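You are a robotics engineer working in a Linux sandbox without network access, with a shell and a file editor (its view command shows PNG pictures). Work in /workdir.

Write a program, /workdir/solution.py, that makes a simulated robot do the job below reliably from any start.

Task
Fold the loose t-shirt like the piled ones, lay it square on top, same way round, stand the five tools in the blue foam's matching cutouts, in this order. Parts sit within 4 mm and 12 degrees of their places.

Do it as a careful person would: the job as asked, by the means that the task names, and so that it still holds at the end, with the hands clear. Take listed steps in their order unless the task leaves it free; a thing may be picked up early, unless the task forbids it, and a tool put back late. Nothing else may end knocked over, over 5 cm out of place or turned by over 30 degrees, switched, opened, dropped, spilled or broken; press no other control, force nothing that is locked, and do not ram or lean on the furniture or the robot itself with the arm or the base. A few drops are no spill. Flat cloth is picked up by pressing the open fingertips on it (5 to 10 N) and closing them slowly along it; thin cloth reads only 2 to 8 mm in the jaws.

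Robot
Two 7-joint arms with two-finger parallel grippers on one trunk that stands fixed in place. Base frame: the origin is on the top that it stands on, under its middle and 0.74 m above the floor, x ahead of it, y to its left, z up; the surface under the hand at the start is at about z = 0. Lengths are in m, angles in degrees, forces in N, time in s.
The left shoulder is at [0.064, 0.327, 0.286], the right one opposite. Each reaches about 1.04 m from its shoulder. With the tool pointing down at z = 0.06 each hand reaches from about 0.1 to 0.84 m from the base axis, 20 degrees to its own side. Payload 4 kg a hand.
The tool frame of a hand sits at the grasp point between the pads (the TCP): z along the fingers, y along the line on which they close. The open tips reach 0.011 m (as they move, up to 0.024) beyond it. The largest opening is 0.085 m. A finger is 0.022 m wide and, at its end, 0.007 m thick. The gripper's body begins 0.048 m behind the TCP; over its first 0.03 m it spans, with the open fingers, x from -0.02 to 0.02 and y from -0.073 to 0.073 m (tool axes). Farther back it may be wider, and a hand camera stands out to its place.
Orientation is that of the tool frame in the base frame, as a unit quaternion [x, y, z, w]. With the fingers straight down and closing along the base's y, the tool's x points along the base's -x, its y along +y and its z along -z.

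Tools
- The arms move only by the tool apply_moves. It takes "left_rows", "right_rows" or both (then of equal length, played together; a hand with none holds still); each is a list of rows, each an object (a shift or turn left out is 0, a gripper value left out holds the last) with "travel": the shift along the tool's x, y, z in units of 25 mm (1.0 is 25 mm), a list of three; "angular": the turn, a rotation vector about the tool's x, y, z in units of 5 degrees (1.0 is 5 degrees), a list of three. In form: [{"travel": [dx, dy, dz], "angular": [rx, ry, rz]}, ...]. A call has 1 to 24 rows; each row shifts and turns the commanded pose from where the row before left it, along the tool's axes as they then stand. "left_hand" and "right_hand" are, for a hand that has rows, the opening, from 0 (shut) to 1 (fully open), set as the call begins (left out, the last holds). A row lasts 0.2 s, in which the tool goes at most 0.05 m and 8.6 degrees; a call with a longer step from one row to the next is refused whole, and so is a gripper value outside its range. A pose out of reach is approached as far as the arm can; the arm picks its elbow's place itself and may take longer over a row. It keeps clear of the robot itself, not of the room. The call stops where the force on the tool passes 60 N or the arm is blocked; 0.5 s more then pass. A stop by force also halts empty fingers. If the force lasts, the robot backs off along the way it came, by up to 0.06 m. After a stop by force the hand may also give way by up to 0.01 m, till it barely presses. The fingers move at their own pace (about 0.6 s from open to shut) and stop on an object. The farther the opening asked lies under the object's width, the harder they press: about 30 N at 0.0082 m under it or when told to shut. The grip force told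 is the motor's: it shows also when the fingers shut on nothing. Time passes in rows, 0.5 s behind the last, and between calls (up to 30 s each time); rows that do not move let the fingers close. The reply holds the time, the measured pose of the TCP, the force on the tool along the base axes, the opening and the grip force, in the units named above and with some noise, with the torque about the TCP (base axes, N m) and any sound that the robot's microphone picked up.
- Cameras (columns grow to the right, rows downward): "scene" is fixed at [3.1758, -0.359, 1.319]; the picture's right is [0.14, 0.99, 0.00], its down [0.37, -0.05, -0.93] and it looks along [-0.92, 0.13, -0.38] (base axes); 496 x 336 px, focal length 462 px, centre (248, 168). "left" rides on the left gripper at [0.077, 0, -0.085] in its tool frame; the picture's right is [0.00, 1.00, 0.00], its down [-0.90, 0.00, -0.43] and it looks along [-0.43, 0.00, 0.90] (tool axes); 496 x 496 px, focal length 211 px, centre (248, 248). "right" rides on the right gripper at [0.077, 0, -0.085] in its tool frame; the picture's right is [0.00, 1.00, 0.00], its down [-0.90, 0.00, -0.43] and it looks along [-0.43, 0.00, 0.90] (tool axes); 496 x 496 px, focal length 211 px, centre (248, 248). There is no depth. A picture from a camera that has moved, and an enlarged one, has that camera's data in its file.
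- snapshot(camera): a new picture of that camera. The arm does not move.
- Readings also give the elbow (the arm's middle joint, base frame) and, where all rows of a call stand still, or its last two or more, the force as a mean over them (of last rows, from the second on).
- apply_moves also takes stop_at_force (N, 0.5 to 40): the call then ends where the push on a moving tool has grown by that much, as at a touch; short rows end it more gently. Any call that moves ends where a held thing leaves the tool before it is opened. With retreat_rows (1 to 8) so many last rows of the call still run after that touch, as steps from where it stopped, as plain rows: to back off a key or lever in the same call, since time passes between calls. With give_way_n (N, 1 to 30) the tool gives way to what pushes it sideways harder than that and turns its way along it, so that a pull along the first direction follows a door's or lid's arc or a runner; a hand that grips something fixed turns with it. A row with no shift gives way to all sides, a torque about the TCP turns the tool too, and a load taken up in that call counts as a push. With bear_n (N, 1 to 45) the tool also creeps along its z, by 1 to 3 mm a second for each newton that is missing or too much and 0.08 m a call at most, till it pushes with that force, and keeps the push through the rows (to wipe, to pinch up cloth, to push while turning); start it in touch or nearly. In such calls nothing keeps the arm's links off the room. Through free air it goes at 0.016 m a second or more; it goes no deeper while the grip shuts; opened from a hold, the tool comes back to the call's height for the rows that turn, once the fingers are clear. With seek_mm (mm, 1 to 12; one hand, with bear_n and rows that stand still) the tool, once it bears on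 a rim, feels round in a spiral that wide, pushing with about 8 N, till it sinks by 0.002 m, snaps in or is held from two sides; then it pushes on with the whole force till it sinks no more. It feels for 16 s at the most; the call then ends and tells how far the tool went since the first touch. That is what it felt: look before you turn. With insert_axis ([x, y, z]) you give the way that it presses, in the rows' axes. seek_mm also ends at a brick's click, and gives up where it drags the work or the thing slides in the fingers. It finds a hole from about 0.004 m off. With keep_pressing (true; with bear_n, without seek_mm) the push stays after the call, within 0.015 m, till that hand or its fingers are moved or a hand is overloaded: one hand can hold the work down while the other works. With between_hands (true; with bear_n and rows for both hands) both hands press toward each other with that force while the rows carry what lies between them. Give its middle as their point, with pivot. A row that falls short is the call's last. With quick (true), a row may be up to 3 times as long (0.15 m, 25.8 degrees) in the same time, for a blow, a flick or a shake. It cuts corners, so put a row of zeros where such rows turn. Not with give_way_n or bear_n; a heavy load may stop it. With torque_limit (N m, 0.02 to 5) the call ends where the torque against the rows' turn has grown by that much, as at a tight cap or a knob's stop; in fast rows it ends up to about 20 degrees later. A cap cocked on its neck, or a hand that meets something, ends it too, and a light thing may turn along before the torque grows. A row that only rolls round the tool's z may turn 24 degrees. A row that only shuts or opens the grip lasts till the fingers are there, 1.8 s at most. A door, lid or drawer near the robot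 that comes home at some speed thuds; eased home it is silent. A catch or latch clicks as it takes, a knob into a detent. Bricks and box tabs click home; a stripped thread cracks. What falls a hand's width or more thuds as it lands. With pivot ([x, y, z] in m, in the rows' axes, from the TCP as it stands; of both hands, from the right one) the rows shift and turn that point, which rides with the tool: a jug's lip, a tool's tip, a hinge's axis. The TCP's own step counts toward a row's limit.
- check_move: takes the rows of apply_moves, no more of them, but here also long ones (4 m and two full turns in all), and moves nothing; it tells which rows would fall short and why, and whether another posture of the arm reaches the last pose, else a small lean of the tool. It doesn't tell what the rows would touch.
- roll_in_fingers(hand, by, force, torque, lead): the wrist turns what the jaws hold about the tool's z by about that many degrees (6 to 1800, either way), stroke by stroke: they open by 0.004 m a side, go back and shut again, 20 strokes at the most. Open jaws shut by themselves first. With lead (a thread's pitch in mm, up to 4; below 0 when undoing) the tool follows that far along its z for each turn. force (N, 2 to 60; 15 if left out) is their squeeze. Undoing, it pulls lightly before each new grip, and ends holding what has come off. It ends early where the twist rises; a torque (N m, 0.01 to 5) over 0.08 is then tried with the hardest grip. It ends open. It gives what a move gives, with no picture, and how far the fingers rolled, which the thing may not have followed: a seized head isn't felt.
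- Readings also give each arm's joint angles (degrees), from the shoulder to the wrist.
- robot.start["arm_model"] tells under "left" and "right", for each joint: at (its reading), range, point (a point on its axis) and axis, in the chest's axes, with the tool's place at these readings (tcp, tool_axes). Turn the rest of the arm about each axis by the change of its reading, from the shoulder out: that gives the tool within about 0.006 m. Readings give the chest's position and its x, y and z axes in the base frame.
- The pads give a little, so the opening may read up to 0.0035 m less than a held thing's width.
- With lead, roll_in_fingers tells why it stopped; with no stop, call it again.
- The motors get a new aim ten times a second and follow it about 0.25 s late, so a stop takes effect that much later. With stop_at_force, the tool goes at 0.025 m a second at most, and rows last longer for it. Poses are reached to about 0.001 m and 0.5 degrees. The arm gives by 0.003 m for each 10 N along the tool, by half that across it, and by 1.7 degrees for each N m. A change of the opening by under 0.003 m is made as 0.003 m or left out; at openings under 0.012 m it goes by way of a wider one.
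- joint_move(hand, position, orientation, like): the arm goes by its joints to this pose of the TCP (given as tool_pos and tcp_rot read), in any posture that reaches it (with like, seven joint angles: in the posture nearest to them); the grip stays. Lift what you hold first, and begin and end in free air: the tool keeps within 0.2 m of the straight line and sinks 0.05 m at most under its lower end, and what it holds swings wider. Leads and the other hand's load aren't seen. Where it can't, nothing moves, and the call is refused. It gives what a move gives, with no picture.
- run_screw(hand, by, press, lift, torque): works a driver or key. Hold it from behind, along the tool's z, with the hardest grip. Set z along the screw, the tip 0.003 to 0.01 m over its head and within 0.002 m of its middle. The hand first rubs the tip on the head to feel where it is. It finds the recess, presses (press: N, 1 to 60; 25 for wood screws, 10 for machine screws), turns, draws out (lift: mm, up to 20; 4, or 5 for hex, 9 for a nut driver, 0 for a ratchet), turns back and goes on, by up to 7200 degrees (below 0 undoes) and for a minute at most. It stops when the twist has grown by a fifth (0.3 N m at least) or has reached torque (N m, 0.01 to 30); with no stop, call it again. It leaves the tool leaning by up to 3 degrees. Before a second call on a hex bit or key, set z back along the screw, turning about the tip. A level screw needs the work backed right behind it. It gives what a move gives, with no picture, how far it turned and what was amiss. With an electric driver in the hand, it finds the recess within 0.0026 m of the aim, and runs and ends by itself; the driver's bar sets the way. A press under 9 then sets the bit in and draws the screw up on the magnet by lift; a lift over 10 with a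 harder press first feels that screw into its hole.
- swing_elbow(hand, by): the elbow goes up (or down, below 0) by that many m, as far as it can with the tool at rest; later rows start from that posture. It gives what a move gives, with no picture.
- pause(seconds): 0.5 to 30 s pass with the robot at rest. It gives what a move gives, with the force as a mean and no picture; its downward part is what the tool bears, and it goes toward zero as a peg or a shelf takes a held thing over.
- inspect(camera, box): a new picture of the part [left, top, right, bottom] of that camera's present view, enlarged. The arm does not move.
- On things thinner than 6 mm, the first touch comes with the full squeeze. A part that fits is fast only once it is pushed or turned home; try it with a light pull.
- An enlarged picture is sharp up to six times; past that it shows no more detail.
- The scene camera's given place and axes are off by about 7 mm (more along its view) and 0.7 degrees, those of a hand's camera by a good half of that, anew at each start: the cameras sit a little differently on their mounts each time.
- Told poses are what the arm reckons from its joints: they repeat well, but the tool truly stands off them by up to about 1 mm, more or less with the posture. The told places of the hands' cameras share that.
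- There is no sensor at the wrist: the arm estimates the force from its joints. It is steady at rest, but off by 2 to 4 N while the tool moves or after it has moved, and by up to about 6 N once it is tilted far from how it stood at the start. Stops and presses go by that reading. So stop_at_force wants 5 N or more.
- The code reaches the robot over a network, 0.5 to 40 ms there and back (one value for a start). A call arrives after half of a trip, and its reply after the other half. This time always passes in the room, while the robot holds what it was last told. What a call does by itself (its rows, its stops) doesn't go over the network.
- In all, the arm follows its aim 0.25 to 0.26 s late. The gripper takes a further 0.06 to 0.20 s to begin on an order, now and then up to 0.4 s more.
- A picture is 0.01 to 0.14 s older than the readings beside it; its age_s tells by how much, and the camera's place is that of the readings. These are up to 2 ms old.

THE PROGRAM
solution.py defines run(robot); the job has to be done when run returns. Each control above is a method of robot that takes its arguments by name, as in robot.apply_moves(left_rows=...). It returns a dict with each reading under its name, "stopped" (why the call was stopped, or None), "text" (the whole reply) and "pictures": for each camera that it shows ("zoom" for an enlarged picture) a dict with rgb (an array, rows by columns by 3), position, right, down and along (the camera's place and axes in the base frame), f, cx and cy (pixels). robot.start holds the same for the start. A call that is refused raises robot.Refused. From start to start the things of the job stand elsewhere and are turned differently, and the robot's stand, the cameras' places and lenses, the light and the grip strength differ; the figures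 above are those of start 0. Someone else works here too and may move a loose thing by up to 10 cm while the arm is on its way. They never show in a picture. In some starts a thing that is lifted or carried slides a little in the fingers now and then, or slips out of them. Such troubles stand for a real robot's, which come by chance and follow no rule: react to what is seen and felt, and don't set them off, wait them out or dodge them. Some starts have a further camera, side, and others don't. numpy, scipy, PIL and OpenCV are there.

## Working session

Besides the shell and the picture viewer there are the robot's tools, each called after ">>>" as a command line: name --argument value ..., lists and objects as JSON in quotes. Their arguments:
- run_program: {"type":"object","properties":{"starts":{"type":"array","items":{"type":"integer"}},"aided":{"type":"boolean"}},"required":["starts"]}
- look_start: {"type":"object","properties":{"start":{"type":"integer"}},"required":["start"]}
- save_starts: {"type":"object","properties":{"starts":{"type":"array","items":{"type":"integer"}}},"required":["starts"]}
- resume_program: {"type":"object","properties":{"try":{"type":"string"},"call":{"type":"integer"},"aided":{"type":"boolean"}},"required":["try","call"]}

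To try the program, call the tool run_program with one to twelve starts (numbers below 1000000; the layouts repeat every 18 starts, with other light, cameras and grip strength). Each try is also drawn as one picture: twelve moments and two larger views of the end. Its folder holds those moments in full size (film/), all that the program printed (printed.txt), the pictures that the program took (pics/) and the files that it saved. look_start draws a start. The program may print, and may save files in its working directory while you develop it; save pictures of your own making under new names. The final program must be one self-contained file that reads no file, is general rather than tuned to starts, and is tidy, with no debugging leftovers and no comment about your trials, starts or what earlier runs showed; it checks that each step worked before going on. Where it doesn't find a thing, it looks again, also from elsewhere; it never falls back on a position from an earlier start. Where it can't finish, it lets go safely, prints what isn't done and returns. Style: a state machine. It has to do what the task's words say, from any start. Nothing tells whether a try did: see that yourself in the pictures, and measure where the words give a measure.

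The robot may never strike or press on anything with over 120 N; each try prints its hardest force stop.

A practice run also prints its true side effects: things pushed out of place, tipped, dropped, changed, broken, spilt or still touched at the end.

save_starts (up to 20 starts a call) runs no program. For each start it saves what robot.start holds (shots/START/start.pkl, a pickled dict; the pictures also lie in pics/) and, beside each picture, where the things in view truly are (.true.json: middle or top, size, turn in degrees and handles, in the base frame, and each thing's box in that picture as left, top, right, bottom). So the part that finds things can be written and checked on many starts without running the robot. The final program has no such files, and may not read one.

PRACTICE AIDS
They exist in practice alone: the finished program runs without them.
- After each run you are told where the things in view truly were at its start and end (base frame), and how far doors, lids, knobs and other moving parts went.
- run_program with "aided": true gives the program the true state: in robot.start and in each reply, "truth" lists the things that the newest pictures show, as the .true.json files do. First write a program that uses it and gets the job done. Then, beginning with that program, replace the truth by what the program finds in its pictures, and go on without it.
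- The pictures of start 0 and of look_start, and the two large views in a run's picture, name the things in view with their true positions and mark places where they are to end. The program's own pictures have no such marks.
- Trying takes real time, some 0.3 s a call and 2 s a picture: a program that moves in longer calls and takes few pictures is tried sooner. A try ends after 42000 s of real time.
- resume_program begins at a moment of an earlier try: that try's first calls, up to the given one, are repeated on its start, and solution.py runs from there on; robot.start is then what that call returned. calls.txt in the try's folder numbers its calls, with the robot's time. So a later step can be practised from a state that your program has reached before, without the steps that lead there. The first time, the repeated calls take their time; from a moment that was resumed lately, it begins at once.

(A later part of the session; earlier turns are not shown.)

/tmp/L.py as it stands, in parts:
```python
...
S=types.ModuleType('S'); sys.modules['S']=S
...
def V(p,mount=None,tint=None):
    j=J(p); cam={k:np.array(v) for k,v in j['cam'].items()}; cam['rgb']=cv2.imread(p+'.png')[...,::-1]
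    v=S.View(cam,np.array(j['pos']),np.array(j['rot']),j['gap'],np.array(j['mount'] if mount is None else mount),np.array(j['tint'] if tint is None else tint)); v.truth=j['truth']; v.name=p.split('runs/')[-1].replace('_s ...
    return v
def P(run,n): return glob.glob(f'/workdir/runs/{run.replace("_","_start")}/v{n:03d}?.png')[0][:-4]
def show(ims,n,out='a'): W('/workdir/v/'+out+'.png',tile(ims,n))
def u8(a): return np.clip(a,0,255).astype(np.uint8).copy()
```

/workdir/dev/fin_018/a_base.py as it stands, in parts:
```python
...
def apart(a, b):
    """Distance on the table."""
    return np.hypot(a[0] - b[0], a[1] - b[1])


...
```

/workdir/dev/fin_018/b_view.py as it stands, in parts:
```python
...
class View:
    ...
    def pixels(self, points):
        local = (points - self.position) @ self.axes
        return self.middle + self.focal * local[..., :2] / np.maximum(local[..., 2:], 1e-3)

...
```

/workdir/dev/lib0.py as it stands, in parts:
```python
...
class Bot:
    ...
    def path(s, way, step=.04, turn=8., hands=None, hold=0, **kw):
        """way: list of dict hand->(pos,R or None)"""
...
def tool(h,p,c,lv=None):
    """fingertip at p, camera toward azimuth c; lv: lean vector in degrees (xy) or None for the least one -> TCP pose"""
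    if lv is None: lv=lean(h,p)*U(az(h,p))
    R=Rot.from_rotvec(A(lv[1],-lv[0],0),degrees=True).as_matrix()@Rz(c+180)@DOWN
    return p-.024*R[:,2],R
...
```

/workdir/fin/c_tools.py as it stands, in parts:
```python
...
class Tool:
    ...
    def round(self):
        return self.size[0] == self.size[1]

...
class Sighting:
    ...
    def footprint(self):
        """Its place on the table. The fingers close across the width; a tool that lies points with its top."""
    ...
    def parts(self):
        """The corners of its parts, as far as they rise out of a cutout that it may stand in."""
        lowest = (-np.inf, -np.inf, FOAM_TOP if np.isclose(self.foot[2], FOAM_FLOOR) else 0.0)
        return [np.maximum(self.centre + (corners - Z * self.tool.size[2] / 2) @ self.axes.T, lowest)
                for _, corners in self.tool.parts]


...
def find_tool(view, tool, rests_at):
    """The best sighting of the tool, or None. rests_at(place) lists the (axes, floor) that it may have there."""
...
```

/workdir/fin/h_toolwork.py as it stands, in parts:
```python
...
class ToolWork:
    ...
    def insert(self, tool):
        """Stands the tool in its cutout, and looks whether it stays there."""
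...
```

```bash
cd /workdir; cat fin/h_toolwork.py; cat dev/wrap.py
```

```text
# ---------------------------------------------------------------------------- handling tools

PARKING = {'left': [vec(0.555, 0.94), vec(0.555, 0.87), vec(0.5, 0.965)],
           'right': [vec(0.53, -0.36), vec(0.42, -0.36), vec(0.32, -0.36)]}
PAD_TO_TIP, FINGER_PLAY, CARRY_CLEARANCE = 0.012, 0.014, 0.018
# Where a tool is tried on its cutout, in mm along and across the fingers' pads.
SEARCH_PATTERN = [(0, 0), (2.2, 0), (-2.2, 0), (0, 2), (0, -2), (2.2, 1.7), (-2.2, -1.7), (2.2, -1.7), (-2.2, 1.7),
                  (4.4, 0), (-4.4, 0), (6.6, 0), (-6.6, 0), (0, 0)]


@dataclass
class Grasp:
    """How a hand holds a tool."""
    hand: str
    sighting: Sighting
    width: float        # between the pads
    pad: float          # height of the pads' middle over the tool's foot
    tilt: float         # lean of the fingers toward where the camera faces
    facing: float       # of the hand when it takes the tool

    @property
    def opening(self):
        return self.width + FINGER_PLAY * (1 if self.sighting.stands else 2)

    def pose(self, foot, facing, step=LONG_STEP):
        lean = self.tilt * heading(facing)
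        return Pose(foot + Z * self.pad + PAD_TO_TIP * hand_axes(facing, lean)[:, 2], facing, lean, step)

    def foot(self, pose):
        return pose.tip - self.pose(vec(0, 0), pose.facing).tip

    def room(self, foot, facing, obstacles):
        """How far the open fingers stay from the obstacles."""
        pose, half = self.pose(foot, facing), self.opening / 2
        fingers = np.vstack([block((-0.011, 0.011), (-half - 0.008, half + 0.008), (0,)),
                             block((-0.017, 0.017), (-half - 0.022, half + 0.022), (-0.04,))])
        points = pose.tip + fingers @ hand_axes(facing, pose.lean).T
        return min(np.maximum(shape.distance(points), points[:, 2] - top).min() for shape, top in obstacles)

    def strain(self, foot, facing):
        """How far the arm oversteps its range at a place and over it."""
        tips = np.array([at_height(foot, z) for z in (0.03, 0.1)])
        return arm_angles(self.hand, tips, self.tilt * heading(facing))[3].sum()

    def best_facing(self, foot, yaw, obstacles):
        """The merit and the facing that suit fingers and arm best, for a tool that has this yaw or is round."""
        bearing = azimuth(self.hand, foot)
        offs = range(-90, 91, 10) if self.sighting.footprint.corner else wrap(yaw - bearing + np.array([0, 180]))
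        return max((min(self.room(foot, bearing + off, obstacles), 0.012) - 0.00003 * abs(off)
                    - 0.002 * self.strain(foot, bearing + off), bearing + off) for off in offs if abs(off) < 130)


def grasp_of(sighting, tilt, facing=None):
    pad = sighting.tool.grip + PAD_TO_TIP if sighting.stands else max(0.019, sighting.height / 2)
    return Grasp(nearer_hand(sighting.centre), sighting, sighting.footprint.width, pad, tilt, facing)


def places_at(hand, *reaches):
    """Places on the hand's side of the table at these distances from its shoulder."""
    places = [SHOULDER[hand] * (1, 1, 0) + reach * heading(angle) for reach in reaches for angle in range(-60, 61, 5)]
    return [place for place in places if inside(place, TABLE, 0.06) and nearer_hand(place) == hand]


def route(grasp, start, goal, obstacles):
    """Close points along a low way between two places, each at the height of what has to be cleared there."""
    radius = max(np.hypot(grasp.sighting.footprint.length, grasp.width) / 2, grasp.width / 2 + 0.02) + 0.008

    def heights(points):
        ramps = [top - 2 * np.maximum(shape.distance(points) - radius, 0) for shape, top in obstacles]
        return np.maximum(np.max(ramps, axis=0), 0)

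    def ways(vias, count):
        share = np.linspace(0, 1, count)[:, None]
        vias = vias[:, None]
        return np.concatenate([start + share * (vias - start), vias + share * (goal - vias)], axis=1) * (1, 1, 0)

    vias = np.vstack([(start + goal) / 2, block(np.arange(0.22, 0.58, 0.035), np.arange(-0.36, 0.97, 0.035), (0,))])
    points = ways(vias, 40)
    outward = points - at_height(SHOULDER[grasp.hand], 0)
    leans = grasp.tilt * outward / np.linalg.norm(outward, axis=2, keepdims=True)
    toll = 1 + 60 * heights(points) + 4 * arm_angles(grasp.hand, points + 0.04 * Z, leans)[3]
    best = np.argmin((np.linalg.norm(np.diff(points, axis=1), axis=2) * toll[:, 1:]).sum(axis=1))
    points = ways(vias[best:best + 1], 200)[0]
    points[:, 2] = heights(points)
    return points


class ToolWork:
    """Picking up, carrying and setting down the tools."""

    def __init__(self, scene):
        self.scene, self.rig = scene, scene.rig
        self.grasp = None

    def plan_grasp(self, sighting, *goals):
        """The grasp for a tool, with no more tilt than the reach calls for, there and at the goals."""
        obstacles, options = self.scene.obstacles(sighting.tool), []
        for grasp in (grasp_of(sighting, tilt) for tilt in range(-30, 31, 5)):
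            merit, grasp.facing = grasp.best_facing(sighting.foot, sighting.footprint.yaw, obstacles)
            merit -= 0.002 * sum(grasp.strain(goal, azimuth(grasp.hand, goal)) for goal in goals)
            options.append((merit - 0.0005 * abs(grasp.tilt), grasp))
        return max(options, key=lambda option: option[0])[1]

    def pick(self, grasp):
        """Grips a tool; higher up than planned, if the fingers meet something beside it."""
        hand, sighting, foot, facing = grasp.hand, grasp.sighting, grasp.sighting.foot, grasp.facing
        if apart(self.rig.tip(hand), foot) > 0.12:
            self.rig.withdraw(OTHER[hand])
            self.rig.travel(hand, grasp.pose(at_height(foot, SAFE_HEIGHT), facing))
        over = foot + Z * (sighting.height - grasp.pad + 0.025)
        self.rig.move({hand: grasp.pose(at_height(foot, max(over[2], 0.07)), facing)}, {hand: grasp.pose(over, facing)},
                      fingers=grasp.opening)
        touched = self.rig.move({hand: grasp.pose(foot, facing, 0.005)}, touch=8)
        short = grasp.foot(self.rig.pose(hand))[2] - foot[2]
        if touched and short > 0.006:
            grasp = replace(grasp, pad=grasp.pad + short + 0.002)
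            if grasp.pad > sighting.height + PAD_TO_TIP - 0.008:
                raise Setback(f'the fingers came down on something at the {sighting.tool.name}')
            self.rig.move({hand: grasp.pose(foot, facing)})
        self.rig.stay([hand], fingers=0)
        if not -0.011 < self.rig.gap(hand) - grasp.width < 0.004:
            raise Setback(f'the {sighting.tool.name} is not in the fingers')
        self.grasp = grasp

    def take(self, sighting, *goals):
        """Picks a tool up, after putting aside any other one that leaves the fingers no room."""
        grasp = self.plan_grasp(sighting, *goals)
        in_the_way = [other.tool for other in self.scene.sightings.values()
                      if other is not sighting and grasp.room(sighting.foot, grasp.facing, [other.obstacle]) < 0.001]
        for tool in in_the_way:
            self.pick(self.plan_grasp(self.scene.locate(tool)))
            self.put_aside()
        self.pick(self.plan_grasp(self.scene.locate(sighting.tool), *goals) if in_the_way else grasp)

    def check_hold(self):
        if self.rig.gap(self.grasp.hand) < self.grasp.width - 0.012:
            raise Setback(f'the {self.grasp.sighting.tool.name} has slipped out')

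    def carry(self, goal, facing, *further_obstacles):
        """Takes the held tool to over the goal, as low as the things on the way allow."""
        grasp, start = self.grasp, self.rig.pose(self.grasp.hand)
        obstacles = [*self.scene.obstacles(grasp.sighting.tool), *further_obstacles]
        points = route(grasp, grasp.foot(start), goal, obstacles) + Z * CARRY_CLEARANCE
        points = np.vstack([grasp.foot(start), points])
        gone = np.append(0, np.cumsum(np.linalg.norm(np.diff(points, axis=0), axis=1)))
        shares = np.linspace(0, 1, int(gone[-1] / 0.022) + 2)[1:]
        feet = np.array([np.interp(shares * gone[-1], gone, column) for column in points.T]).T
        turning = np.clip((shares * gone[-1] - gone[1]) / (gone[-1] - gone[1] + 1e-9), 0, 1)
        self.rig.move(*({grasp.hand: grasp.pose(foot, start.facing + share * (facing - start.facing), 0.025)}
                        for foot, share in zip(feet, turning)))
        self.check_hold()

    def feel_down(self, foot, facing):
        """Lowers the held tool till it touches; gives the height that its foot should have then."""
        hand = self.grasp.hand
        over = at_height(foot, self.grasp.foot(self.rig.pose(hand))[2])
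        self.rig.move({hand: self.grasp.pose(over, facing)})
        self.rig.move({hand: self.grasp.pose(over, facing)},
                      {hand: self.grasp.pose(foot - 0.006 * Z, facing, 0.004)}, touch=7)
        self.check_hold()
        return self.grasp.foot(self.rig.pose(hand))[2]

    def release(self):
        """Opens the fingers a little and draws them off; notes where the tool should be now."""
        grasp, self.grasp = self.grasp, None
        pose, old = self.rig.pose(grasp.hand), grasp.sighting
        axes = turn(Z * (pose.facing - grasp.facing)) @ old.axes
        self.scene.sightings[old.tool.name] = Sighting(old.tool, grasp.foot(pose) + Z * old.height / 2, axes)
        self.rig.stay([grasp.hand], fingers=max(self.rig.gap(grasp.hand), grasp.width - 0.007) + FINGER_PLAY)
        back = pose.tip - 0.055 * hand_axes(pose.facing, pose.lean)[:, 2]
        self.rig.move({grasp.hand: replace(pose, tip=back)}, {grasp.hand: Pose(at_height(back, SAFE_HEIGHT))})

    def set_down(self, place, facing, *further_obstacles):
        self.carry(place, facing, *further_obstacles)
        self.feel_down(place, facing)
        self.release()

    def roomiest(self, hand, tool, places, lane=(0.0,)):
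        """The one of these places that has most room, also at the distances lane outward from it."""
        obstacles = [*self.scene.obstacles(tool), self.scene.foam_leeway()]

        def room(points):
            return min(shape.distance(points).min() for shape, _ in obstacles)

        def merit(place):
            way = place + np.outer(lane, heading(azimuth(hand, place)))
            return min(room(place), 0.04) + min(room(way), 0.1) - 0.05 * apart(place, self.rig.tip(hand))

        best = max(places, key=merit)
        return best, room(best)

    def put_aside(self):
        """Gets rid of a held tool, or notes where it has slipped out."""
        hand, tool = self.grasp.hand, self.grasp.sighting.tool
        try:
            self.check_hold()
            place, _ = self.roomiest(hand, tool, places_at(hand, 0.4, 0.45, 0.5, 0.55) + PARKING[hand])
            self.set_down(place, azimuth(hand, place), self.scene.foam_leeway())
        finally:
            if self.grasp:
                self.release()

    def upright(self, tool):
        """Locates the tool and sees that it stands on the table: if it lies, it is tipped up in a free place."""
        for _ in range(9):
            sighting = self.scene.locate(tool)
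            if sighting.stands and self.scene.foam.outline.distance(sighting.centre) > 0:
                return sighting
            hand, yaw = nearer_hand(sighting.centre), sighting.footprint.yaw
            goal, room = self.roomiest(hand, tool, places_at(hand, 0.58), np.arange(-0.2, 0.07, 0.02))
            if room < 0.025:
                raise Setback(f'there is no room to stand the {tool.name} up')
            bearing = azimuth(hand, goal)
            place = goal - 0.05 * heading(bearing)
            top_first = abs(sighting.axes[:, 2] @ heading(yaw)) > 0.9       # else either end may be turned up
            askew = wrap(yaw - bearing, 360 if top_first else 180)
            if not sighting.stands and apart(sighting.centre, place) < 0.025 and abs(askew) < 25:
                self.tip_up(sighting, bearing + askew, goal)
                continue
            self.take(sighting, place)
            outward = azimuth(hand, sighting.centre)
            off = wrap(self.grasp.facing - outward) - wrap(yaw - outward) if top_first else 0
            self.set_down(place, bearing + np.clip(off, -110, 110))
        raise Setback(f'the {tool.name} does not come to stand')

    def tip_up(self, sighting, facing, goal):
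        """Turns the end of the tool that points away from the arm upward, and stands it at the goal."""
        self.pick(grasp_of(sighting, -30, facing))
        grasp, half = self.grasp, sighting.footprint.length / 2
        high = replace(grasp, pad=np.hypot(half, sighting.height / 2) + CARRY_CLEARANCE)
        self.rig.move(*({grasp.hand: replace(high, tilt=tilt).pose(foot, facing, 0.02)}
                        for tilt, foot in zip(np.linspace(-30, 60, 14), np.linspace(sighting.foot, goal, 14))))
        raised = turn(90 * np.cross(heading(facing), Z)) @ sighting.axes
        self.grasp = replace(grasp, sighting=replace(sighting, axes=raised), pad=max(half, 0.019), tilt=60)
        self.feel_down(goal, facing)
        self.release()

    def is_parked(self, tool):
        sighting = self.scene.sightings.get(tool.name)
        return sighting and min(apart(sighting.centre, place) for hand in HANDS for place in PARKING[hand]) < 0.02

    def park(self, tool):
        """Puts the tool at the table's edge, out of the shirt's way."""
        sighting = self.scene.locate(tool)
        hand, obstacles, shape = nearer_hand(sighting.centre), self.scene.obstacles(tool), sighting.footprint

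        def room(place):
            ends = place + np.outer((-0.5, 0, 0.5), heading(azimuth(hand, place)) * (shape.length - shape.width))
            return min(0.022, min(other.distance(ends).min() for other, _ in obstacles) - shape.width / 2)

        place = max(PARKING[hand], key=room)
        if room(place) < 0.012:
            raise Setback(f'there is no room to park the {tool.name}')
        self.take(sighting, place)
        self.set_down(place, azimuth(hand, place))
        self.scene.locate(tool)
        if not self.is_parked(tool):
            raise Setback(f'the {tool.name} has not stayed where it was put')

    def check_foam(self, hand):
        if self.scene.foam.has_moved(self.rig.view(hand)):
            raise Setback('the foam has moved')

    def seat(self, cutout, facing):
        """Lowers the held tool to its cutout's floor. If it has shifted in the fingers, it is tried a bit aside."""
        hand, heights = self.grasp.hand, []
        for along, across in SEARCH_PATTERN:
            self.check_foam(hand)
            foot = at_height(cutout.centre + turn(Z * facing) @ vec(along, across) / 1000, FOAM_FLOOR)
            heights.append(self.feel_down(foot, facing))
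            if heights[-1] < FOAM_TOP - 0.004:
                return self.check_foam(hand)
            self.rig.move({hand: self.grasp.pose(at_height(foot, heights[-1] + CARRY_CLEARANCE), facing, 0.02)})
            if sum(height > FOAM_TOP + 0.009 for height in heights) > 1:     # it hangs low, or meets something
                break
        raise Setback(f'the {self.grasp.sighting.tool.name} does not go into its cutout')

    def is_seated(self, tool):
        sighting, cutout = self.scene.sightings.get(tool.name), self.scene.foam.cutouts.get(tool.name)
        return (sighting and cutout and sighting.stands and apart(sighting.centre, cutout.centre) < 0.006
                and (tool.round or abs(wrap(sighting.footprint.yaw - cutout.yaw, 180)) < 10))

    def check_seat(self, tool):
        self.scene.locate(tool)
        if not self.is_seated(tool):
            raise Setback(f'the {tool.name} does not stand in its cutout')

    def insert(self, tool):
        """Stands the tool in its cutout, and looks whether it stays there."""
        hand = nearer_hand(self.upright(tool).centre)
        cutout = self.scene.look_at_foam(hand).cutouts.get(tool.name)
        if not cutout:
            raise Setback(f'the cutout for the {tool.name} is not in view')
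        sighting = self.scene.locate(tool)
        if nearer_hand(sighting.centre) != hand or not sighting.stands:
            raise Setback(f'the {tool.name} has moved')
        self.take(sighting, cutout.centre)
        foot = at_height(cutout.centre, FOAM_FLOOR)
        facing = self.grasp.best_facing(foot, cutout.yaw, self.scene.obstacles(tool))[1]
        self.carry(cutout.centre, facing, self.scene.foam_leeway())
        self.seat(cutout, facing)
        self.release()
        self.check_seat(tool)

    def drag_foam(self, goal, hand='right'):
        """Slides the foam to the goal, holding it by the wall between the level's slot and its edge."""
        for _ in range(4):
            foam = self.scene.look_at_foam(hand)
            outline, slot = foam.outline, foam.cutouts.get('level')
            turned = wrap(goal.yaw - outline.yaw, 180)
            if apart(outline.centre, goal.centre) < 0.006 and abs(turned) < 4:
                return
            if not slot:
                raise Setback('the slot by which the foam is held is not in view')
            aside = outline.local(slot.centre)[1]
            wall = (outline.width - slot.width) / 2 - abs(aside)
            grip = slot.centre + np.sign(aside) * (slot.width + wall) / 2 * heading(outline.yaw + 90)
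            facing, low = handy(hand, grip, outline.yaw), FOAM_FLOOR + 0.0035

            def at(point, z, step, yaw=0.0):
                return {hand: Pose(at_height(point, z), facing + yaw, 0 * Z, step)}

            self.rig.move(at(grip, 0.1, LONG_STEP), at(grip, FOAM_TOP + 0.015, LONG_STEP), fingers=wall + 0.012)
            if self.rig.move(at(grip, FOAM_TOP + 0.015, LONG_STEP), at(grip, low, 0.005), touch=8):
                raise Setback('the fingers came down on the foam')
            self.rig.stay([hand], fingers=wall - 0.005)
            if self.rig.squeeze(hand) < 5:
                raise Setback('the foam is not in the fingers')
            self.rig.move(at(goal.centre + turn(Z * turned) @ (grip - outline.centre), low, 0.02, turned))
            self.rig.stay([hand], fingers=wall + 0.012)
            self.rig.rise([hand])
        raise Setback('the foam does not come to its place')




# ===== development wrapper
import json as _json, pickle as _pickle, time as _time, traceback as _tb
np.set_printoptions(precision=4, suppress=True, linewidth=200)
_T0 = _time.time(); D = {'n': 0, 'truth': {}, 'state': '', 'k': 0}
def log(*a): print(*a, file=open('log.txt', 'a'), flush=True)
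_call = Rig.call
def _logged_call(self, control, **a):
    D['n'] += 1
    if D['n'] > 900: raise RuntimeError('call limit')
    r = _call(self, control, **a)
    D['fresh'] = r.get('truth') or []
    folded = sorted([t for t in D['fresh'] if t['name'].startswith('folded')], key=lambda t: -t['centre'][2])
    if folded: D['slabs'] = folded
    for t in D['fresh']:
        o = D['truth'].get(t['name']); g = D['job'].tools.grasp
        if o and 'shirt' not in t['name'] and apart(o['centre'], t['centre']) > .008 and not (g and g.sighting.tool.name in t['name']): log('   MOVED', t['name'], o['centre'], t['centre'], t.get('tilt'))
        D['truth'][t['name']] = t
    if control not in ('snapshot', 'inspect'):
        hs = [h for h in HANDS if h + '_rows' in a or a.get('hand') == h]
        log(f"[{D['n']}] {control[:5]} t={r['t']} real={_time.time()-_T0:.0f}", {k: v for k, v in a.items() if k in ('bear_n', 'stop_at_force')} or '',
            *[f"| {h[0]} {self.tip(h)} f{self.pose(h).facing:.0f} g{self.gap(h)*1000:.1f} F{r[h+'_contact_force']} gf{self.squeeze(h)} q{np.round(r[h+'_joint angles']).astype(int)}" for h in hs], r['stopped'] or '')
        if 'short' in r['text'] or 'thud' in r['text']: log('   TEXT', [l for l in r['text'].split('\n') if 'short' in l or 'thud' in l])
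    elif a['camera'] in HANDS:
        p = r['pictures'].get('zoom') or r['pictures'][a['camera']]; h = a['camera']; D['last'] = (p, h)
        name = f"v{D['n']:03d}{h[0]}"
        _json.dump({'truth': D['fresh'], 'pos': self.frame(h)[0].tolist(), 'rot': self.frame(h)[1].tolist(), 'gap': self.gap(h), 'mount': self.mount[h].tolist(), 'tint': np.array(self.tint.get(h, Z)).tolist(), 'state': D['state'], 'cam': {k: np.array(v).tolist() for k, v in p.items() if k != 'rgb'}}, open(name + '.json', 'w'))
        cv2.imwrite(name + '.png', np.asarray(p['rgb'])[..., ::-1])
    return r
Rig.call = _logged_call
def watch(rig, name, c=(.4, .25, .15), r=.6):
    p = rig.robot.start['pictures']['scene']
    if not 1 < p['position'][0] < 4: return
    d = np.array(c) - p['position']; z = d @ p['along']; u = (p['cx'] + p['f'] * (d @ p['right']) / z, p['cy'] + p['f'] * (d @ p['down']) / z)
    k = p['f'] * r / np.linalg.norm(d); H, W = p['rgb'].shape[:2]
    q = rig.call('inspect', camera='scene', box=[int(v) for v in (max(0, u[0]-k), max(0, u[1]-k*.68), min(W, u[0]+k), min(H, u[1]+k*.68))])['pictures']['zoom']
    cv2.imwrite(name + '.png', np.asarray(q['rgb'])[..., ::-1])
def spy(cls, name, after):
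    f = getattr(cls, name)
    def g(self, *a, **k):
        r = f(self, *a, **k)
        try: after(self, r, *a)
        except Exception: log('spy failed', name, _tb.format_exc())
        return r
    setattr(cls, name, g)
def _true(name): return ([t for t in D['fresh'] if name in t['name']] or [None])[0]
def _spot(self, r, tool, view, place, radius):
    t = _true(tool.name)
    if r or radius < .1: log('   spot', tool.name, f"v{D['n']:03d}", r and (r.centre, 'q', round(r.quality, 2), 'stands' if r.stands else r.axes[2]), t and ('err', r and ((r.centre - t['centre']) * 1000).round(1), r and round(wrap(r.footprint.yaw - t['yaw'], 180), 1), 'tilt', t.get('tilt')))
spy(Scene, 'spot', _spot)
spy(Scene, 'calibrate', lambda s, r, h: log('   mount', h, s.rig.mount[h]))
spy(Scene, 'look_at_foam', lambda s, r, h: log('   foam', r.outline.centre, round(r.outline.yaw, 1), {n: c.centre[:2] for n, c in r.cutouts.items()}, _true('foam') and (_true('foam')['centre'], _true('foam')['yaw'])))
spy(Scene, 'look_at_pile', lambda s, r: log('   pile', f"v{D['n']:03d}", r.centre, round(r.yaw, 1), round(r.length, 3), round(r.width, 3), [(t['centre'], t['yaw']) for t in D.get('slabs', [])]))
spy(Scene, 'look_at_shirt', lambda s, r, p: log('   SHIRT', f"v{D['n']:03d}", {k: v for k, v in D['truth'].get('crew t-shirt', {}).items() if k not in ('box', 'name')}))
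_make_push = make_push
def make_push(rig, p):
    r = _make_push(rig, p); log('   PUSH', np.round([p.place.real, p.place.imag, p.yaw, p.course, p.bend, p.length], 3), 'expected', r[0], round(r[1], 1)); return r
spy(Foam, 'has_moved', lambda s, r, v: log('   foam moved?', f"v{D['n']:03d}", r))
spy(Cloth, 'has_moved', lambda s, r, v, p: log('   shirt moved?', f"v{D['n']:03d}", r))
spy(ToolWork, 'feel_down', lambda s, r, *a: log('   touch', round(r, 4)))
spy(Cloth, 'collar', lambda s, r, *a: log('   collar', r))
spy(Folding, 'look_at_half', lambda s, r: log('   half', r, 'hem', s.hem_depth))
def _state(name):
    f = getattr(Job, name)
    def g(self):
        D['state'] = name; log('STATE', name, 'call', D['n'])
        if name in SKIP: return
        try: f(self)
        except Setback as e: log('SETBACK', name, e); raise
        finally:
            if name in AFTER: AFTER[name](self)
    setattr(Job, name, g)
SKIP, AFTER = set(), {}
for _n in Job.STATES: _state(_n)
def variant(key): pass
def run(robot):
    key = KEYS.get(tuple(np.round(robot.start['left_tool_pos'], 3))); log('START', key); variant(key)
    job = Job(robot); D['job'] = job
    try: job.run()
    except Exception: log(_tb.format_exc()); print('CRASH', _tb.format_exc()[-200:])
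```

```bash
cd /workdir; grep -n "TOPPLED" runs/019_start9/log.txt; awk '/TOPPLED/{f=1} f' runs/019_start9/log.txt | grep -v "^\[" | cut -c1-260 | head -120
```

```text
340:   TOPPLED penlight
   TOPPLED penlight
STATE stand_tools call 366
   spot level v370 (array([ 0.4202, -0.3599,  0.017 ]), 'q', np.float64(0.87), 'stands') ('err', array([0.2, 0.1, 0. ]), np.float64(-0.1), 'tilt', 0)
   foam [ 0.3116 -0.1056  0.    ] -89.8 {'tape': array([ 0.2796, -0.0606]), 'level': array([ 0.3567, -0.0701]), 'jar': array([ 0.2779, -0.1609]), 'padlock': array([ 0.3571, -0.1655]), 'penlight': array([ 0.3198, -0.1175])} ([0.311, -0.106, 0.011], 90.0)
   spot level v377 (array([ 0.4197, -0.3596,  0.017 ]), 'q', np.float64(0.87), 'stands') ('err', array([-0.3,  0.4,  0. ]), np.float64(0.0), 'tilt', 0)
   foam moved? v382 False
   touch 0.0079
   foam moved? v385 False
   spot level v390 (array([ 0.358 , -0.0705,  0.025 ]), 'q', np.float64(0.76), 'stands') ('err', array([ 1. , -0.5,  0. ]), np.float64(0.3), 'tilt', 0)
   spot tape v393 (array([ 0.3198, -0.3604,  0.017 ]), 'q', np.float64(0.82), 'stands') ('err', array([-0.2, -0.4,  0. ]), np.float64(-0.3), 'tilt', 0)
   foam [ 0.3116 -0.1057  0.    ] -89.7 {'tape': array([ 0.2795, -0.0608]), 'jar': array([ 0.278, -0.161]), 'padlock': array([ 0.3572, -0.1655]), 'level': array([ 0.3567, -0.0701]), 'penlight': array([ 0.3199, -0.1176])} ([0.311, -0.106, 0.011], 90.0)
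   spot tape v400 (array([ 0.3196, -0.36  ,  0.017 ]), 'q', np.float64(0.82), 'stands') ('err', array([-0.4,  0. ,  0. ]), np.float64(-0.3), 'tilt', 0)
   foam moved? v405 False
   touch 0.0083
   foam moved? v408 False
   spot tape v413 (array([ 0.2806, -0.0602,  0.025 ]), 'q', np.float64(0.84), 'stands') ('err', array([ 0.6, -0.2,  0. ]), np.float64(-0.4), 'tilt', 0)
   spot jar v416 (array([ 0.5301, -0.3608,  0.0285]), 'q', np.float64(0.91), 'stands') ('err', array([ 0.1,  0.2, -0.5]), np.float64(-68.5), 'tilt', 0)
   foam [ 0.3116 -0.1053  0.    ] -89.8 {'jar': array([ 0.2779, -0.1606]), 'padlock': array([ 0.3571, -0.1652]), 'tape': array([ 0.2796, -0.0604]), 'level': array([ 0.3567, -0.0698]), 'penlight': array([ 0.3199, -0.1172])} ([0.311, -0.106, 0.011], 90.0)
   spot jar v423 (array([ 0.5305, -0.361 ,  0.0285]), 'q', np.float64(0.9), 'stands') ('err', array([ 0.5,  0. , -0.5]), np.float64(-69.3), 'tilt', 0)
   foam moved? v428 False
   touch 0.0085
   foam moved? v431 False
   spot jar v436 (array([ 0.2776, -0.1611,  0.0365]), 'q', np.float64(0.94), 'stands') ('err', array([ 0.6, -0.1, -0.5]), np.float64(67.7), 'tilt', 0)
   spot penlight v440 (array([0.5031, 0.6052, 0.0155]), 'q', np.float64(0.64), array([-1.,  0., -0.])) ('err', array([5.1, 4.2, 1.5]), np.float64(-84.7), 'tilt', 94)
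   touch 0.001
   spot penlight v453 (array([0.4867, 0.6393, 0.0155]), 'q', np.float64(0.46), array([-1.,  0., -0.])) ('err', array([-0.3, -1.7,  1.5]), np.float64(-81.0), 'tilt', 94)
SETBACK stand_tools the fingers came down on something at the penlight
STATE stand_tools call 457
   spot padlock v460 (array([0.555 , 0.9409, 0.038 ]), 'q', np.float64(0.78), 'stands') ('err', array([1. , 0.9, 0. ]), np.float64(-0.7), 'tilt', 0)
   foam [ 0.3118 -0.1045  0.    ] -89.8 {'tape': array([ 0.2797, -0.0595]), 'padlock': array([ 0.3573, -0.1644]), 'jar': array([ 0.2781, -0.1598]), 'level': array([ 0.3569, -0.069 ]), 'penlight': array([ 0.32  , -0.1164])} ([0.311, -0.106, 0.011], 90.0)
   spot padlock v469 (array([0.5551, 0.9404, 0.038 ]), 'q', np.float64(0.78), 'stands') ('err', array([1.1, 0.4, 0. ]), np.float64(0.7), 'tilt', 0)
   foam moved? v476 False
   touch 0.0412
   foam moved? v480 False
   touch 0.0412
SETBACK stand_tools the padlock does not go into its cutout
   touch 0.0212
STATE stand_tools call 489
   spot penlight v493 (array([0.4871, 0.639 , 0.0155]), 'q', np.float64(0.48), array([-1.,  0., -0.])) ('err', array([ 0.1, -2. ,  1.5]), np.float64(-80.0), 'tilt', 94)
SETBACK stand_tools the fingers came down on something at the penlight
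STATE stand_tools call 497
   spot padlock v501 (array([0.4878, 0.1873, 0.038 ]), 'q', np.float64(0.75), 'stands') ('err', array([0.8, 1.3, 0. ]), np.float64(-0.9), 'tilt', 0)
   foam [ 0.3119 -0.1046  0.    ] -89.8 {'tape': array([ 0.2799, -0.0596]), 'padlock': array([ 0.3574, -0.1645]), 'jar': array([ 0.2782, -0.1598]), 'level': array([ 0.357 , -0.0691]), 'penlight': array([ 0.3202, -0.1165])} ([0.311, -0.106, 0.011], 90.0)
   spot padlock v508 (array([0.4877, 0.1871, 0.038 ]), 'q', np.float64(0.79), 'stands') ('err', array([0.7, 1.1, 0. ]), np.float64(-0.5), 'tilt', 0)
   foam moved? v514 False
   touch 0.012
   foam moved? v517 False
   spot padlock v524 (array([ 0.3573, -0.1653,  0.046 ]), 'q', np.float64(0.66), 'stands') ('err', array([ 0.3, -1.3,  0. ]), np.float64(0.7), 'tilt', 0)
   spot penlight v528 (array([0.4866, 0.6391, 0.0155]), 'q', np.float64(0.47), array([-1.,  0., -0.])) ('err', array([-0.4, -1.9,  1.5]), np.float64(-81.7), 'tilt', 94)
SETBACK stand_tools the fingers came down on something at the penlight
STATE stand_tools call 532
   spot penlight v535 (array([0.4868, 0.6389, 0.0155]), 'q', np.float64(0.48), array([-1.,  0., -0.])) ('err', array([-0.2, -2.1,  1.5]), np.float64(-80.7), 'tilt', 94)
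SETBACK stand_tools the fingers came down on something at the penlight
STATE stand_tools call 539
   spot penlight v542 (array([0.4869, 0.6389, 0.0155]), 'q', np.float64(0.46), array([-1.,  0., -0.])) ('err', array([-0.1, -2.1,  1.5]), np.float64(-80.9), 'tilt', 94)
SETBACK stand_tools the fingers came down on something at the penlight
STATE stand_tools call 546
   spot penlight v549 (array([0.4871, 0.639 , 0.0155]), 'q', np.float64(0.48), array([-1.,  0., -0.])) ('err', array([ 0.1, -2. ,  1.5]), np.float64(-80.9), 'tilt', 94)
   touch 0.0055
   spot penlight v561 (array([0.4966, 0.6396, 0.0155]), 'q', np.float64(0.69), array([-1.,  0.,  0.])) ('err', array([0.6, 3.6, 1.5]), np.float64(-89.8), 'tilt', 94)
   touch 0.0026
   spot penlight v572 (array([0.5376, 0.6647, 0.036 ]), 'q', np.float64(1.0), 'stands') ('err', array([ 0.6,  0.7, -0. ]), np.float64(15.0), 'tilt', 0)
   foam [ 0.3119 -0.1045  0.    ] -89.8 {'tape': array([ 0.2799, -0.0595]), 'padlock': array([ 0.3575, -0.1644]), 'jar': array([ 0.2782, -0.1597]), 'level': array([ 0.357, -0.069]), 'penlight': array([ 0.3202, -0.1164])} ([0.311, -0.105, 0.011], 90.0)
   spot penlight v581 (array([0.5374, 0.6645, 0.036 ]), 'q', np.float64(1.0), 'stands') ('err', array([ 0.4,  0.5, -0. ]), np.float64(15.0), 'tilt', 0)
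SETBACK stand_tools stopped in row 6 (left hand): the held thing left the tool; the commanded pose is now the measured one
STATE stand_tools call 587
   spot penlight v590 None ('err', None, None, 'tilt', 95)
   spot penlight v593 (array([0.5861, 0.7212, 0.0155]), 'q', np.float64(0.6), array([-1.,  0.,  0.])) ('err', array([-1.9,  2.2,  2.5]), np.float64(88.4), 'tilt', 95)
   spot penlight v596 (array([0.582 , 0.7235, 0.0155]), 'q', np.float64(0.66), array([-1.,  0., -0.])) ('err', array([-6. ,  4.5,  2.5]), np.float64(82.8), 'tilt', 95)
   touch 0.0002
   spot penlight v608 (array([0.4967, 0.6398, 0.0155]), 'q', np.float64(0.68), array([-1.,  0.,  0.])) ('err', array([-0.3,  3.8,  1.5]), np.float64(88.0), 'tilt', 94)
   touch 0.0021
   spot penlight v619 (array([0.5369, 0.6639, 0.036 ]), 'q', np.float64(1.0), 'stands') ('err', array([-0.1,  0.9, -0. ]), np.float64(45.0), 'tilt', 0)
   foam [ 0.3122 -0.1044  0.    ] -89.8 {'tape': array([ 0.2802, -0.0595]), 'padlock': array([ 0.3577, -0.1644]), 'jar': array([ 0.2785, -0.1597]), 'level': array([ 0.3573, -0.0689]), 'penlight': array([ 0.3205, -0.1163])} ([0.311, -0.105, 0.011], 90.0)
   spot penlight v628 (array([0.5365, 0.6639, 0.036 ]), 'q', np.float64(1.0), 'stands') ('err', array([-0.5,  0.9, -0. ]), np.float64(45.0), 'tilt', 0)
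SETBACK stand_tools stopped in row 15 (left hand): the held thing left the tool; the commanded pose is now the measured one
   MOVED penlight [0.662, 0.522, -0.188] [0.756, 0.543, -0.726] 94
   TEXT ['heard: thud']
STATE stand_tools call 634
   spot penlight v637 None ('err', None, None, 'tilt', 94)
SETBACK stand_tools the penlight is not in view
STATE stand_tools call 668
   spot penlight v672 None ('err', None, None, 'tilt', 94)
SETBACK stand_tools the penlight is not in view
STATE retire call 703
   T end {'centre': [0.27, 0.756, 0.051], 'corners': [[0.09, 0.886, 0.048], [0.135, 0.595, 0.044], [0.457, 0.652, 0.052], [0.402, 0.882, 0.064]], 'top_z': 0.077, 'own_corners': [[0.139, 0.718, 0.051], [0.107, 0.828, 0.043], [0.183, 0.699, 0.04], [0.212, 0.795,
```

```bash
cd /workdir; grep -E "^\[(44[0-9]|45[0-6]|58[0-9]|62[89]|63[0-4])\]" runs/019_start9/log.txt | cut -c1-260; cat /tmp/t3.py; cat /tmp/L.py
```

```text
[441] apply t=693.2 real=9220  | l [0.5037 0.6051 0.0436] f26 g59.2 F[-2.1, 1.5, -0.7] gf0.2 q[-30  44   4  89  -4  48   9] 
[442] apply t=696.1 real=9258 {'stop_at_force': 8} | l [0.5034 0.6053 0.0084] f26 g59.2 F[-2.0, 1.4, -0.7] gf0.1 q[-30  47   4  90  -4  42   9] 
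[443] apply t=697.7 real=9278  | l [0.5034 0.6053 0.0084] f26 g30.7 F[-1.9, 1.3, -0.8] gf36.0 q[-30  47   4  90  -4  42   9] 
[444] apply t=702.1 real=9293  | l [0.4934 0.6338 0.115 ] f-75 g30.7 F[-1.1, 1.6, 1.2] gf35.5 q[-48  41 -22  82  16  60  97] 
[445] apply t=702.8 real=9295  | l [0.4951 0.6345 0.1147] f-75 g30.7 F[-1.1, 1.1, 1.1] gf35.5 q[-48  41 -22  83  16  59  98] 
[446] apply t=708.1 real=9391 {'stop_at_force': 7} | l [0.4944 0.6337 0.0255] f-75 g30.7 F[1.1, 0.4, 1.5] gf35.6 q[-46  48 -19  87  19  48  95] 
[447] apply t=710.0 real=9467 {'stop_at_force': 7} | l [0.4931 0.6347 0.008 ] f-75 g30.7 F[-1.6, 0.4, 1.7] gf35.3 q[-46  50 -18  88  20  46  95] stopped in row 6 (left hand): the force on the tool changed by as much as was asked; the commanded pose now lies on
[448] apply t=711.1 real=9470  | l [0.493  0.6338 0.0079] f-75 g45.2 F[-0.9, 0.6, 1.3] gf0.1 q[-46  50 -18  88  20  46  94] 
[449] apply t=712.6 real=9472  | l [0.4936 0.6343 0.1505] f-75 g45.2 F[-2.6, 1.4, 1.8] gf0.0 q[-48  38 -22  80  15  64  98] 
[450] joint t=721.8 real=9489  | l [0.4986 0.6154 0.1501] f105 g45.2 F[-1.3, 0.9, 0.5] gf0.1 q[-32  36   2  82  -1  63 -71] 
[451] apply t=723.1 real=9491  | l [0.4979 0.6156 0.1408] f105 g85.3 F[-1.7, 1.2, 0.8] gf0.0 q[-32  36   2  83  -2  61 -71] 
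[454] apply t=724.8 real=9504  | l [0.4873 0.639  0.0432] f111 g59.2 F[0.2, -0.4, 0.3] gf0.0 q[-33  44   4  88  -4  48 -72] 
[455] apply t=726.4 real=9580 {'stop_at_force': 8} | l [0.4873 0.6395 0.0288] f111 g59.5 F[-2.0, -0.3, 1.7] gf0.6 q[-34  46   3  88  -3  46 -72] stopped in row 6 (left hand): the force on the tool changed by as much as was asked; the commanded pose now lies on
[456] apply t=727.4 real=9595  | l [0.4873 0.6395 0.0287] f111 g67.5 F[-1.9, 0.4, 1.3] gf0.0 q[-34  46   3  88  -3  46 -72] 
[582] apply t=924.6 real=10528  | l [0.5378 0.6657 0.0851] f35 g45.2 F[-2.3, -0.5, 2.8] gf0.0 q[-34  47   1  72  -1  61   0] 
[583] apply t=927.1 real=10534 {'stop_at_force': 8} | l [0.5374 0.664  0.0394] f35 g45.2 F[-2.3, -0.6, 1.4] gf0.1 q[-35  51   1  74  -1  55   1] 
[584] apply t=928.5 real=10537  | l [0.5375 0.664  0.0393] f35 g23.5 F[-2.0, -0.7, 1.4] gf35.9 q[-35  51   1  74  -1  55   1] 
[585] apply t=930.3 real=10542  | l [0.5392 0.6241 0.1048] f33 g0.0 F[-2.0, 0.5, 1.0] gf28.4 q[-32  43  -1  77   0  60  -2] stopped in row 6 (left hand): the held thing left the tool; the commanded pose is now the measured one
[586] apply t=931.4 real=10545  | l [0.5392 0.6239 0.1048] f33 g38.0 F[-1.9, 0.2, 0.8] gf0.0 q[-32  43  -1  77   0  60  -2] 
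[587] apply t=932.6 real=10548  | l [0.5389 0.6248 0.1503] f33 g38.0 F[0.5, -0.1, -1.1] gf0.1 q[-32  40   0  73   0  67  -2] 
[588] apply t=933.9 real=10550  | l [0.5222 0.6133 0.1756] f32 g85.3 F[-1.6, 0.4, 0.1] gf0.0 q[-32  36  -1  75   0  68   0] 
[629] apply t=988.1 real=10784  | l [0.5365 0.6631 0.0851] f35 g45.2 F[-2.8, 2.2, 0.1] gf0.1 q[-35  47   0  72   0  61   1] 
[630] apply t=990.6 real=10791 {'stop_at_force': 8} | l [0.5359 0.6644 0.0388] f35 g45.2 F[-2.0, 0.5, 1.5] gf0.0 q[-35  51   0  75   0  55   0] 
[631] apply t=991.8 real=10795  | l [0.5363 0.6644 0.0392] f35 g23.5 F[-2.3, 0.3, 1.7] gf35.7 q[-35  50   0  75   0  55   0] 
[632] apply t=995.2 real=10808  | l [0.5457 0.4567 0.0568] f25 g0.0 F[-2.1, 0.6, 0.2] gf28.4 q[-15  40  -1  93   1  46 -12] stopped in row 15 (left hand): the held thing left the tool; the commanded pose is now the measured one
[633] apply t=996.3 real=10810  | l [0.5456 0.4564 0.057 ] f25 g38.0 F[-2.0, 1.5, 0.1] gf0.1 q[-15  40  -1  93   1  46 -12] 
[634] apply t=997.5 real=10814  | l [0.5455 0.4562 0.1498] f25 g38.0 F[-1.4, 0.7, -0.8] gf0.0 q[-15  33  -1  87   1  60 -11] 
import sys; sys.path.insert(0,'/tmp')
from L import *
ims=[]
for run,name,ns in (('018_9','penlight',(195,207,284,302)),('018_5','jar',(205,208,211,223,234,241))):
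    for n in ns:
        v=V(P(run,n)); tool=[t for t in S.TOOLS if t.name==name][0]
        t=[t for t in v.truth if name in t['name']][0]
        s=S.find_tool(v,tool,lambda p:[(r,0.0) for r in tool.rests] if S.apart(p,t['centre'])<.07 else [])
        im=u8(cv2.imread(P(run,n)+'.png')[...,::-1])
        if s:
          print(run,n,s.centre,'yaw',round(s.footprint.yaw),'q',round(s.quality,2),{k:t[k] for k in t if k not in('box','name')})
          for c in s.parts():
            h=cv2.convexHull(v.pixels(c).astype(np.int32)); cv2.polylines(im,[h],True,(0,255,255),1)
        ims.append(cv2.resize(im,(380,380)))
show(ims,5)
import sys,json,cv2,numpy as np,glob,importlib.util,types
sys.path.insert(0,'/workdir/dev')
from vis import W,tile,lab
S=types.ModuleType('S'); sys.modules['S']=S
exec(compile(''.join(open(f).read() for f in sorted(glob.glob('/workdir/fin/?_*.py'))),'fin','exec'),S.__dict__)
np.set_printoptions(precision=4,suppress=True,linewidth=200)
def J(p): return json.load(open(p+'.json'))
def V(p,mount=None,tint=None):
    j=J(p); cam={k:np.array(v) for k,v in j['cam'].items()}; cam['rgb']=cv2.imread(p+'.png')[...,::-1]
    v=S.View(cam,np.array(j['pos']),np.array(j['rot']),j['gap'],np.array(j['mount'] if mount is None else mount),np.array(j['tint'] if tint is None else tint)); v.truth=j['truth']; v.name=p.split('runs/')[-1].replace('_start','_'); v.state=j['state']
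    return v
def P(run,n): return glob.glob(f'/workdir/runs/{run.replace("_","_start")}/v{n:03d}?.png')[0][:-4]
def show(ims,n,out='a'): W('/workdir/v/'+out+'.png',tile(ims,n))
def u8(a): return np.clip(a,0,255).astype(np.uint8).copy()
```

```bash
cd /workdir; cat > /tmp/t4.py <<'E'
import sys; sys.path.insert(0,'/tmp')
from L import *
ims=[]
for run,name,ns in (('019_9','penlight',(440,453,549,561,596,608)),('018_9','penlight',(195,207,284))):
    for n in ns:
        v=V(P(run,n)); tool=[t for t in S.TOOLS if t.name==name][0]
        t=[t for t in v.truth if name in t['name']][0]
        s=S.find_tool(v,tool,lambda p:[(r,0.0) for r in tool.rests] if S.apart(p,t['centre'])<.07 else [])
        im=u8(cv2.imread(P(run,n)+'.png')[...,::-1].astype(float)*1.5)
        if s:
          print(run,n,s.centre,'yaw',round(s.footprint.yaw),'q',round(s.quality,2),{k:t[k] for k in t if k not in('box','name')})
          for c in s.parts():
            h=cv2.convexHull(v.pixels(c).astype(np.int32)); cv2.polylines(im,[h],True,(0,255,255),1)
        ims.append(cv2.resize(im,(450,450)))
show(ims,3)
E
python3 /tmp/t4.py
```

```text
019_9 440 [0.5031 0.6052 0.0155] yaw -154 q 0.64 {'centre': [0.498, 0.601, 0.014], 'size': [0.031, 0.031, 0.072], 'yaw': -69.0, 'tilt': 94, 'foot_top_z': [-0.009, 0.038]}
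019_9 453 [0.4867 0.6393 0.0155] yaw 111 q 0.46 {'centre': [0.487, 0.641, 0.014], 'size': [0.031, 0.031, 0.072], 'yaw': -168.0, 'tilt': 94, 'foot_top_z': [-0.01, 0.039]}
019_9 549 [0.4871 0.639  0.0155] yaw 111 q 0.48 {'centre': [0.487, 0.641, 0.014], 'size': [0.031, 0.031, 0.072], 'yaw': -168.0, 'tilt': 94, 'foot_top_z': [-0.01, 0.039]}
019_9 561 [0.4966 0.6396 0.0155] yaw 32 q 0.69 {'centre': [0.496, 0.636, 0.014], 'size': [0.031, 0.031, 0.072], 'yaw': 122.0, 'tilt': 94, 'foot_top_z': [-0.01, 0.038]}
019_9 596 [0.582  0.7235 0.0155] yaw 37 q 0.66 {'centre': [0.588, 0.719, 0.013], 'size': [0.031, 0.031, 0.072], 'yaw': 134.0, 'tilt': 95, 'foot_top_z': [-0.009, 0.036]}
019_9 608 [0.4967 0.6398 0.0155] yaw 32 q 0.68 {'centre': [0.497, 0.636, 0.014], 'size': [0.031, 0.031, 0.072], 'yaw': 124.0, 'tilt': 94, 'foot_top_z': [-0.007, 0.036]}
018_9 195 [0.5062 0.591  0.0155] yaw -153 q 0.68 {'centre': [0.502, 0.586, 0.014], 'size': [0.031, 0.031, 0.072], 'yaw': -61.0, 'tilt': 94, 'foot_top_z': [-0.007, 0.036]}
018_9 207 [0.4846 0.6354 0.0155] yaw 108 q 0.51 {'centre': [0.494, 0.639, 0.014], 'size': [0.031, 0.031, 0.072], 'yaw': -166.0, 'tilt': 94, 'foot_top_z': [-0.007, 0.035]}
018_9 284 [0.4843 0.6368 0.0155] yaw 108 q 0.5 {'centre': [0.494, 0.639, 0.014], 'size': [0.031, 0.031, 0.072], 'yaw': -166.0, 'tilt': 94, 'foot_top_z': [-0.007, 0.035]}
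```

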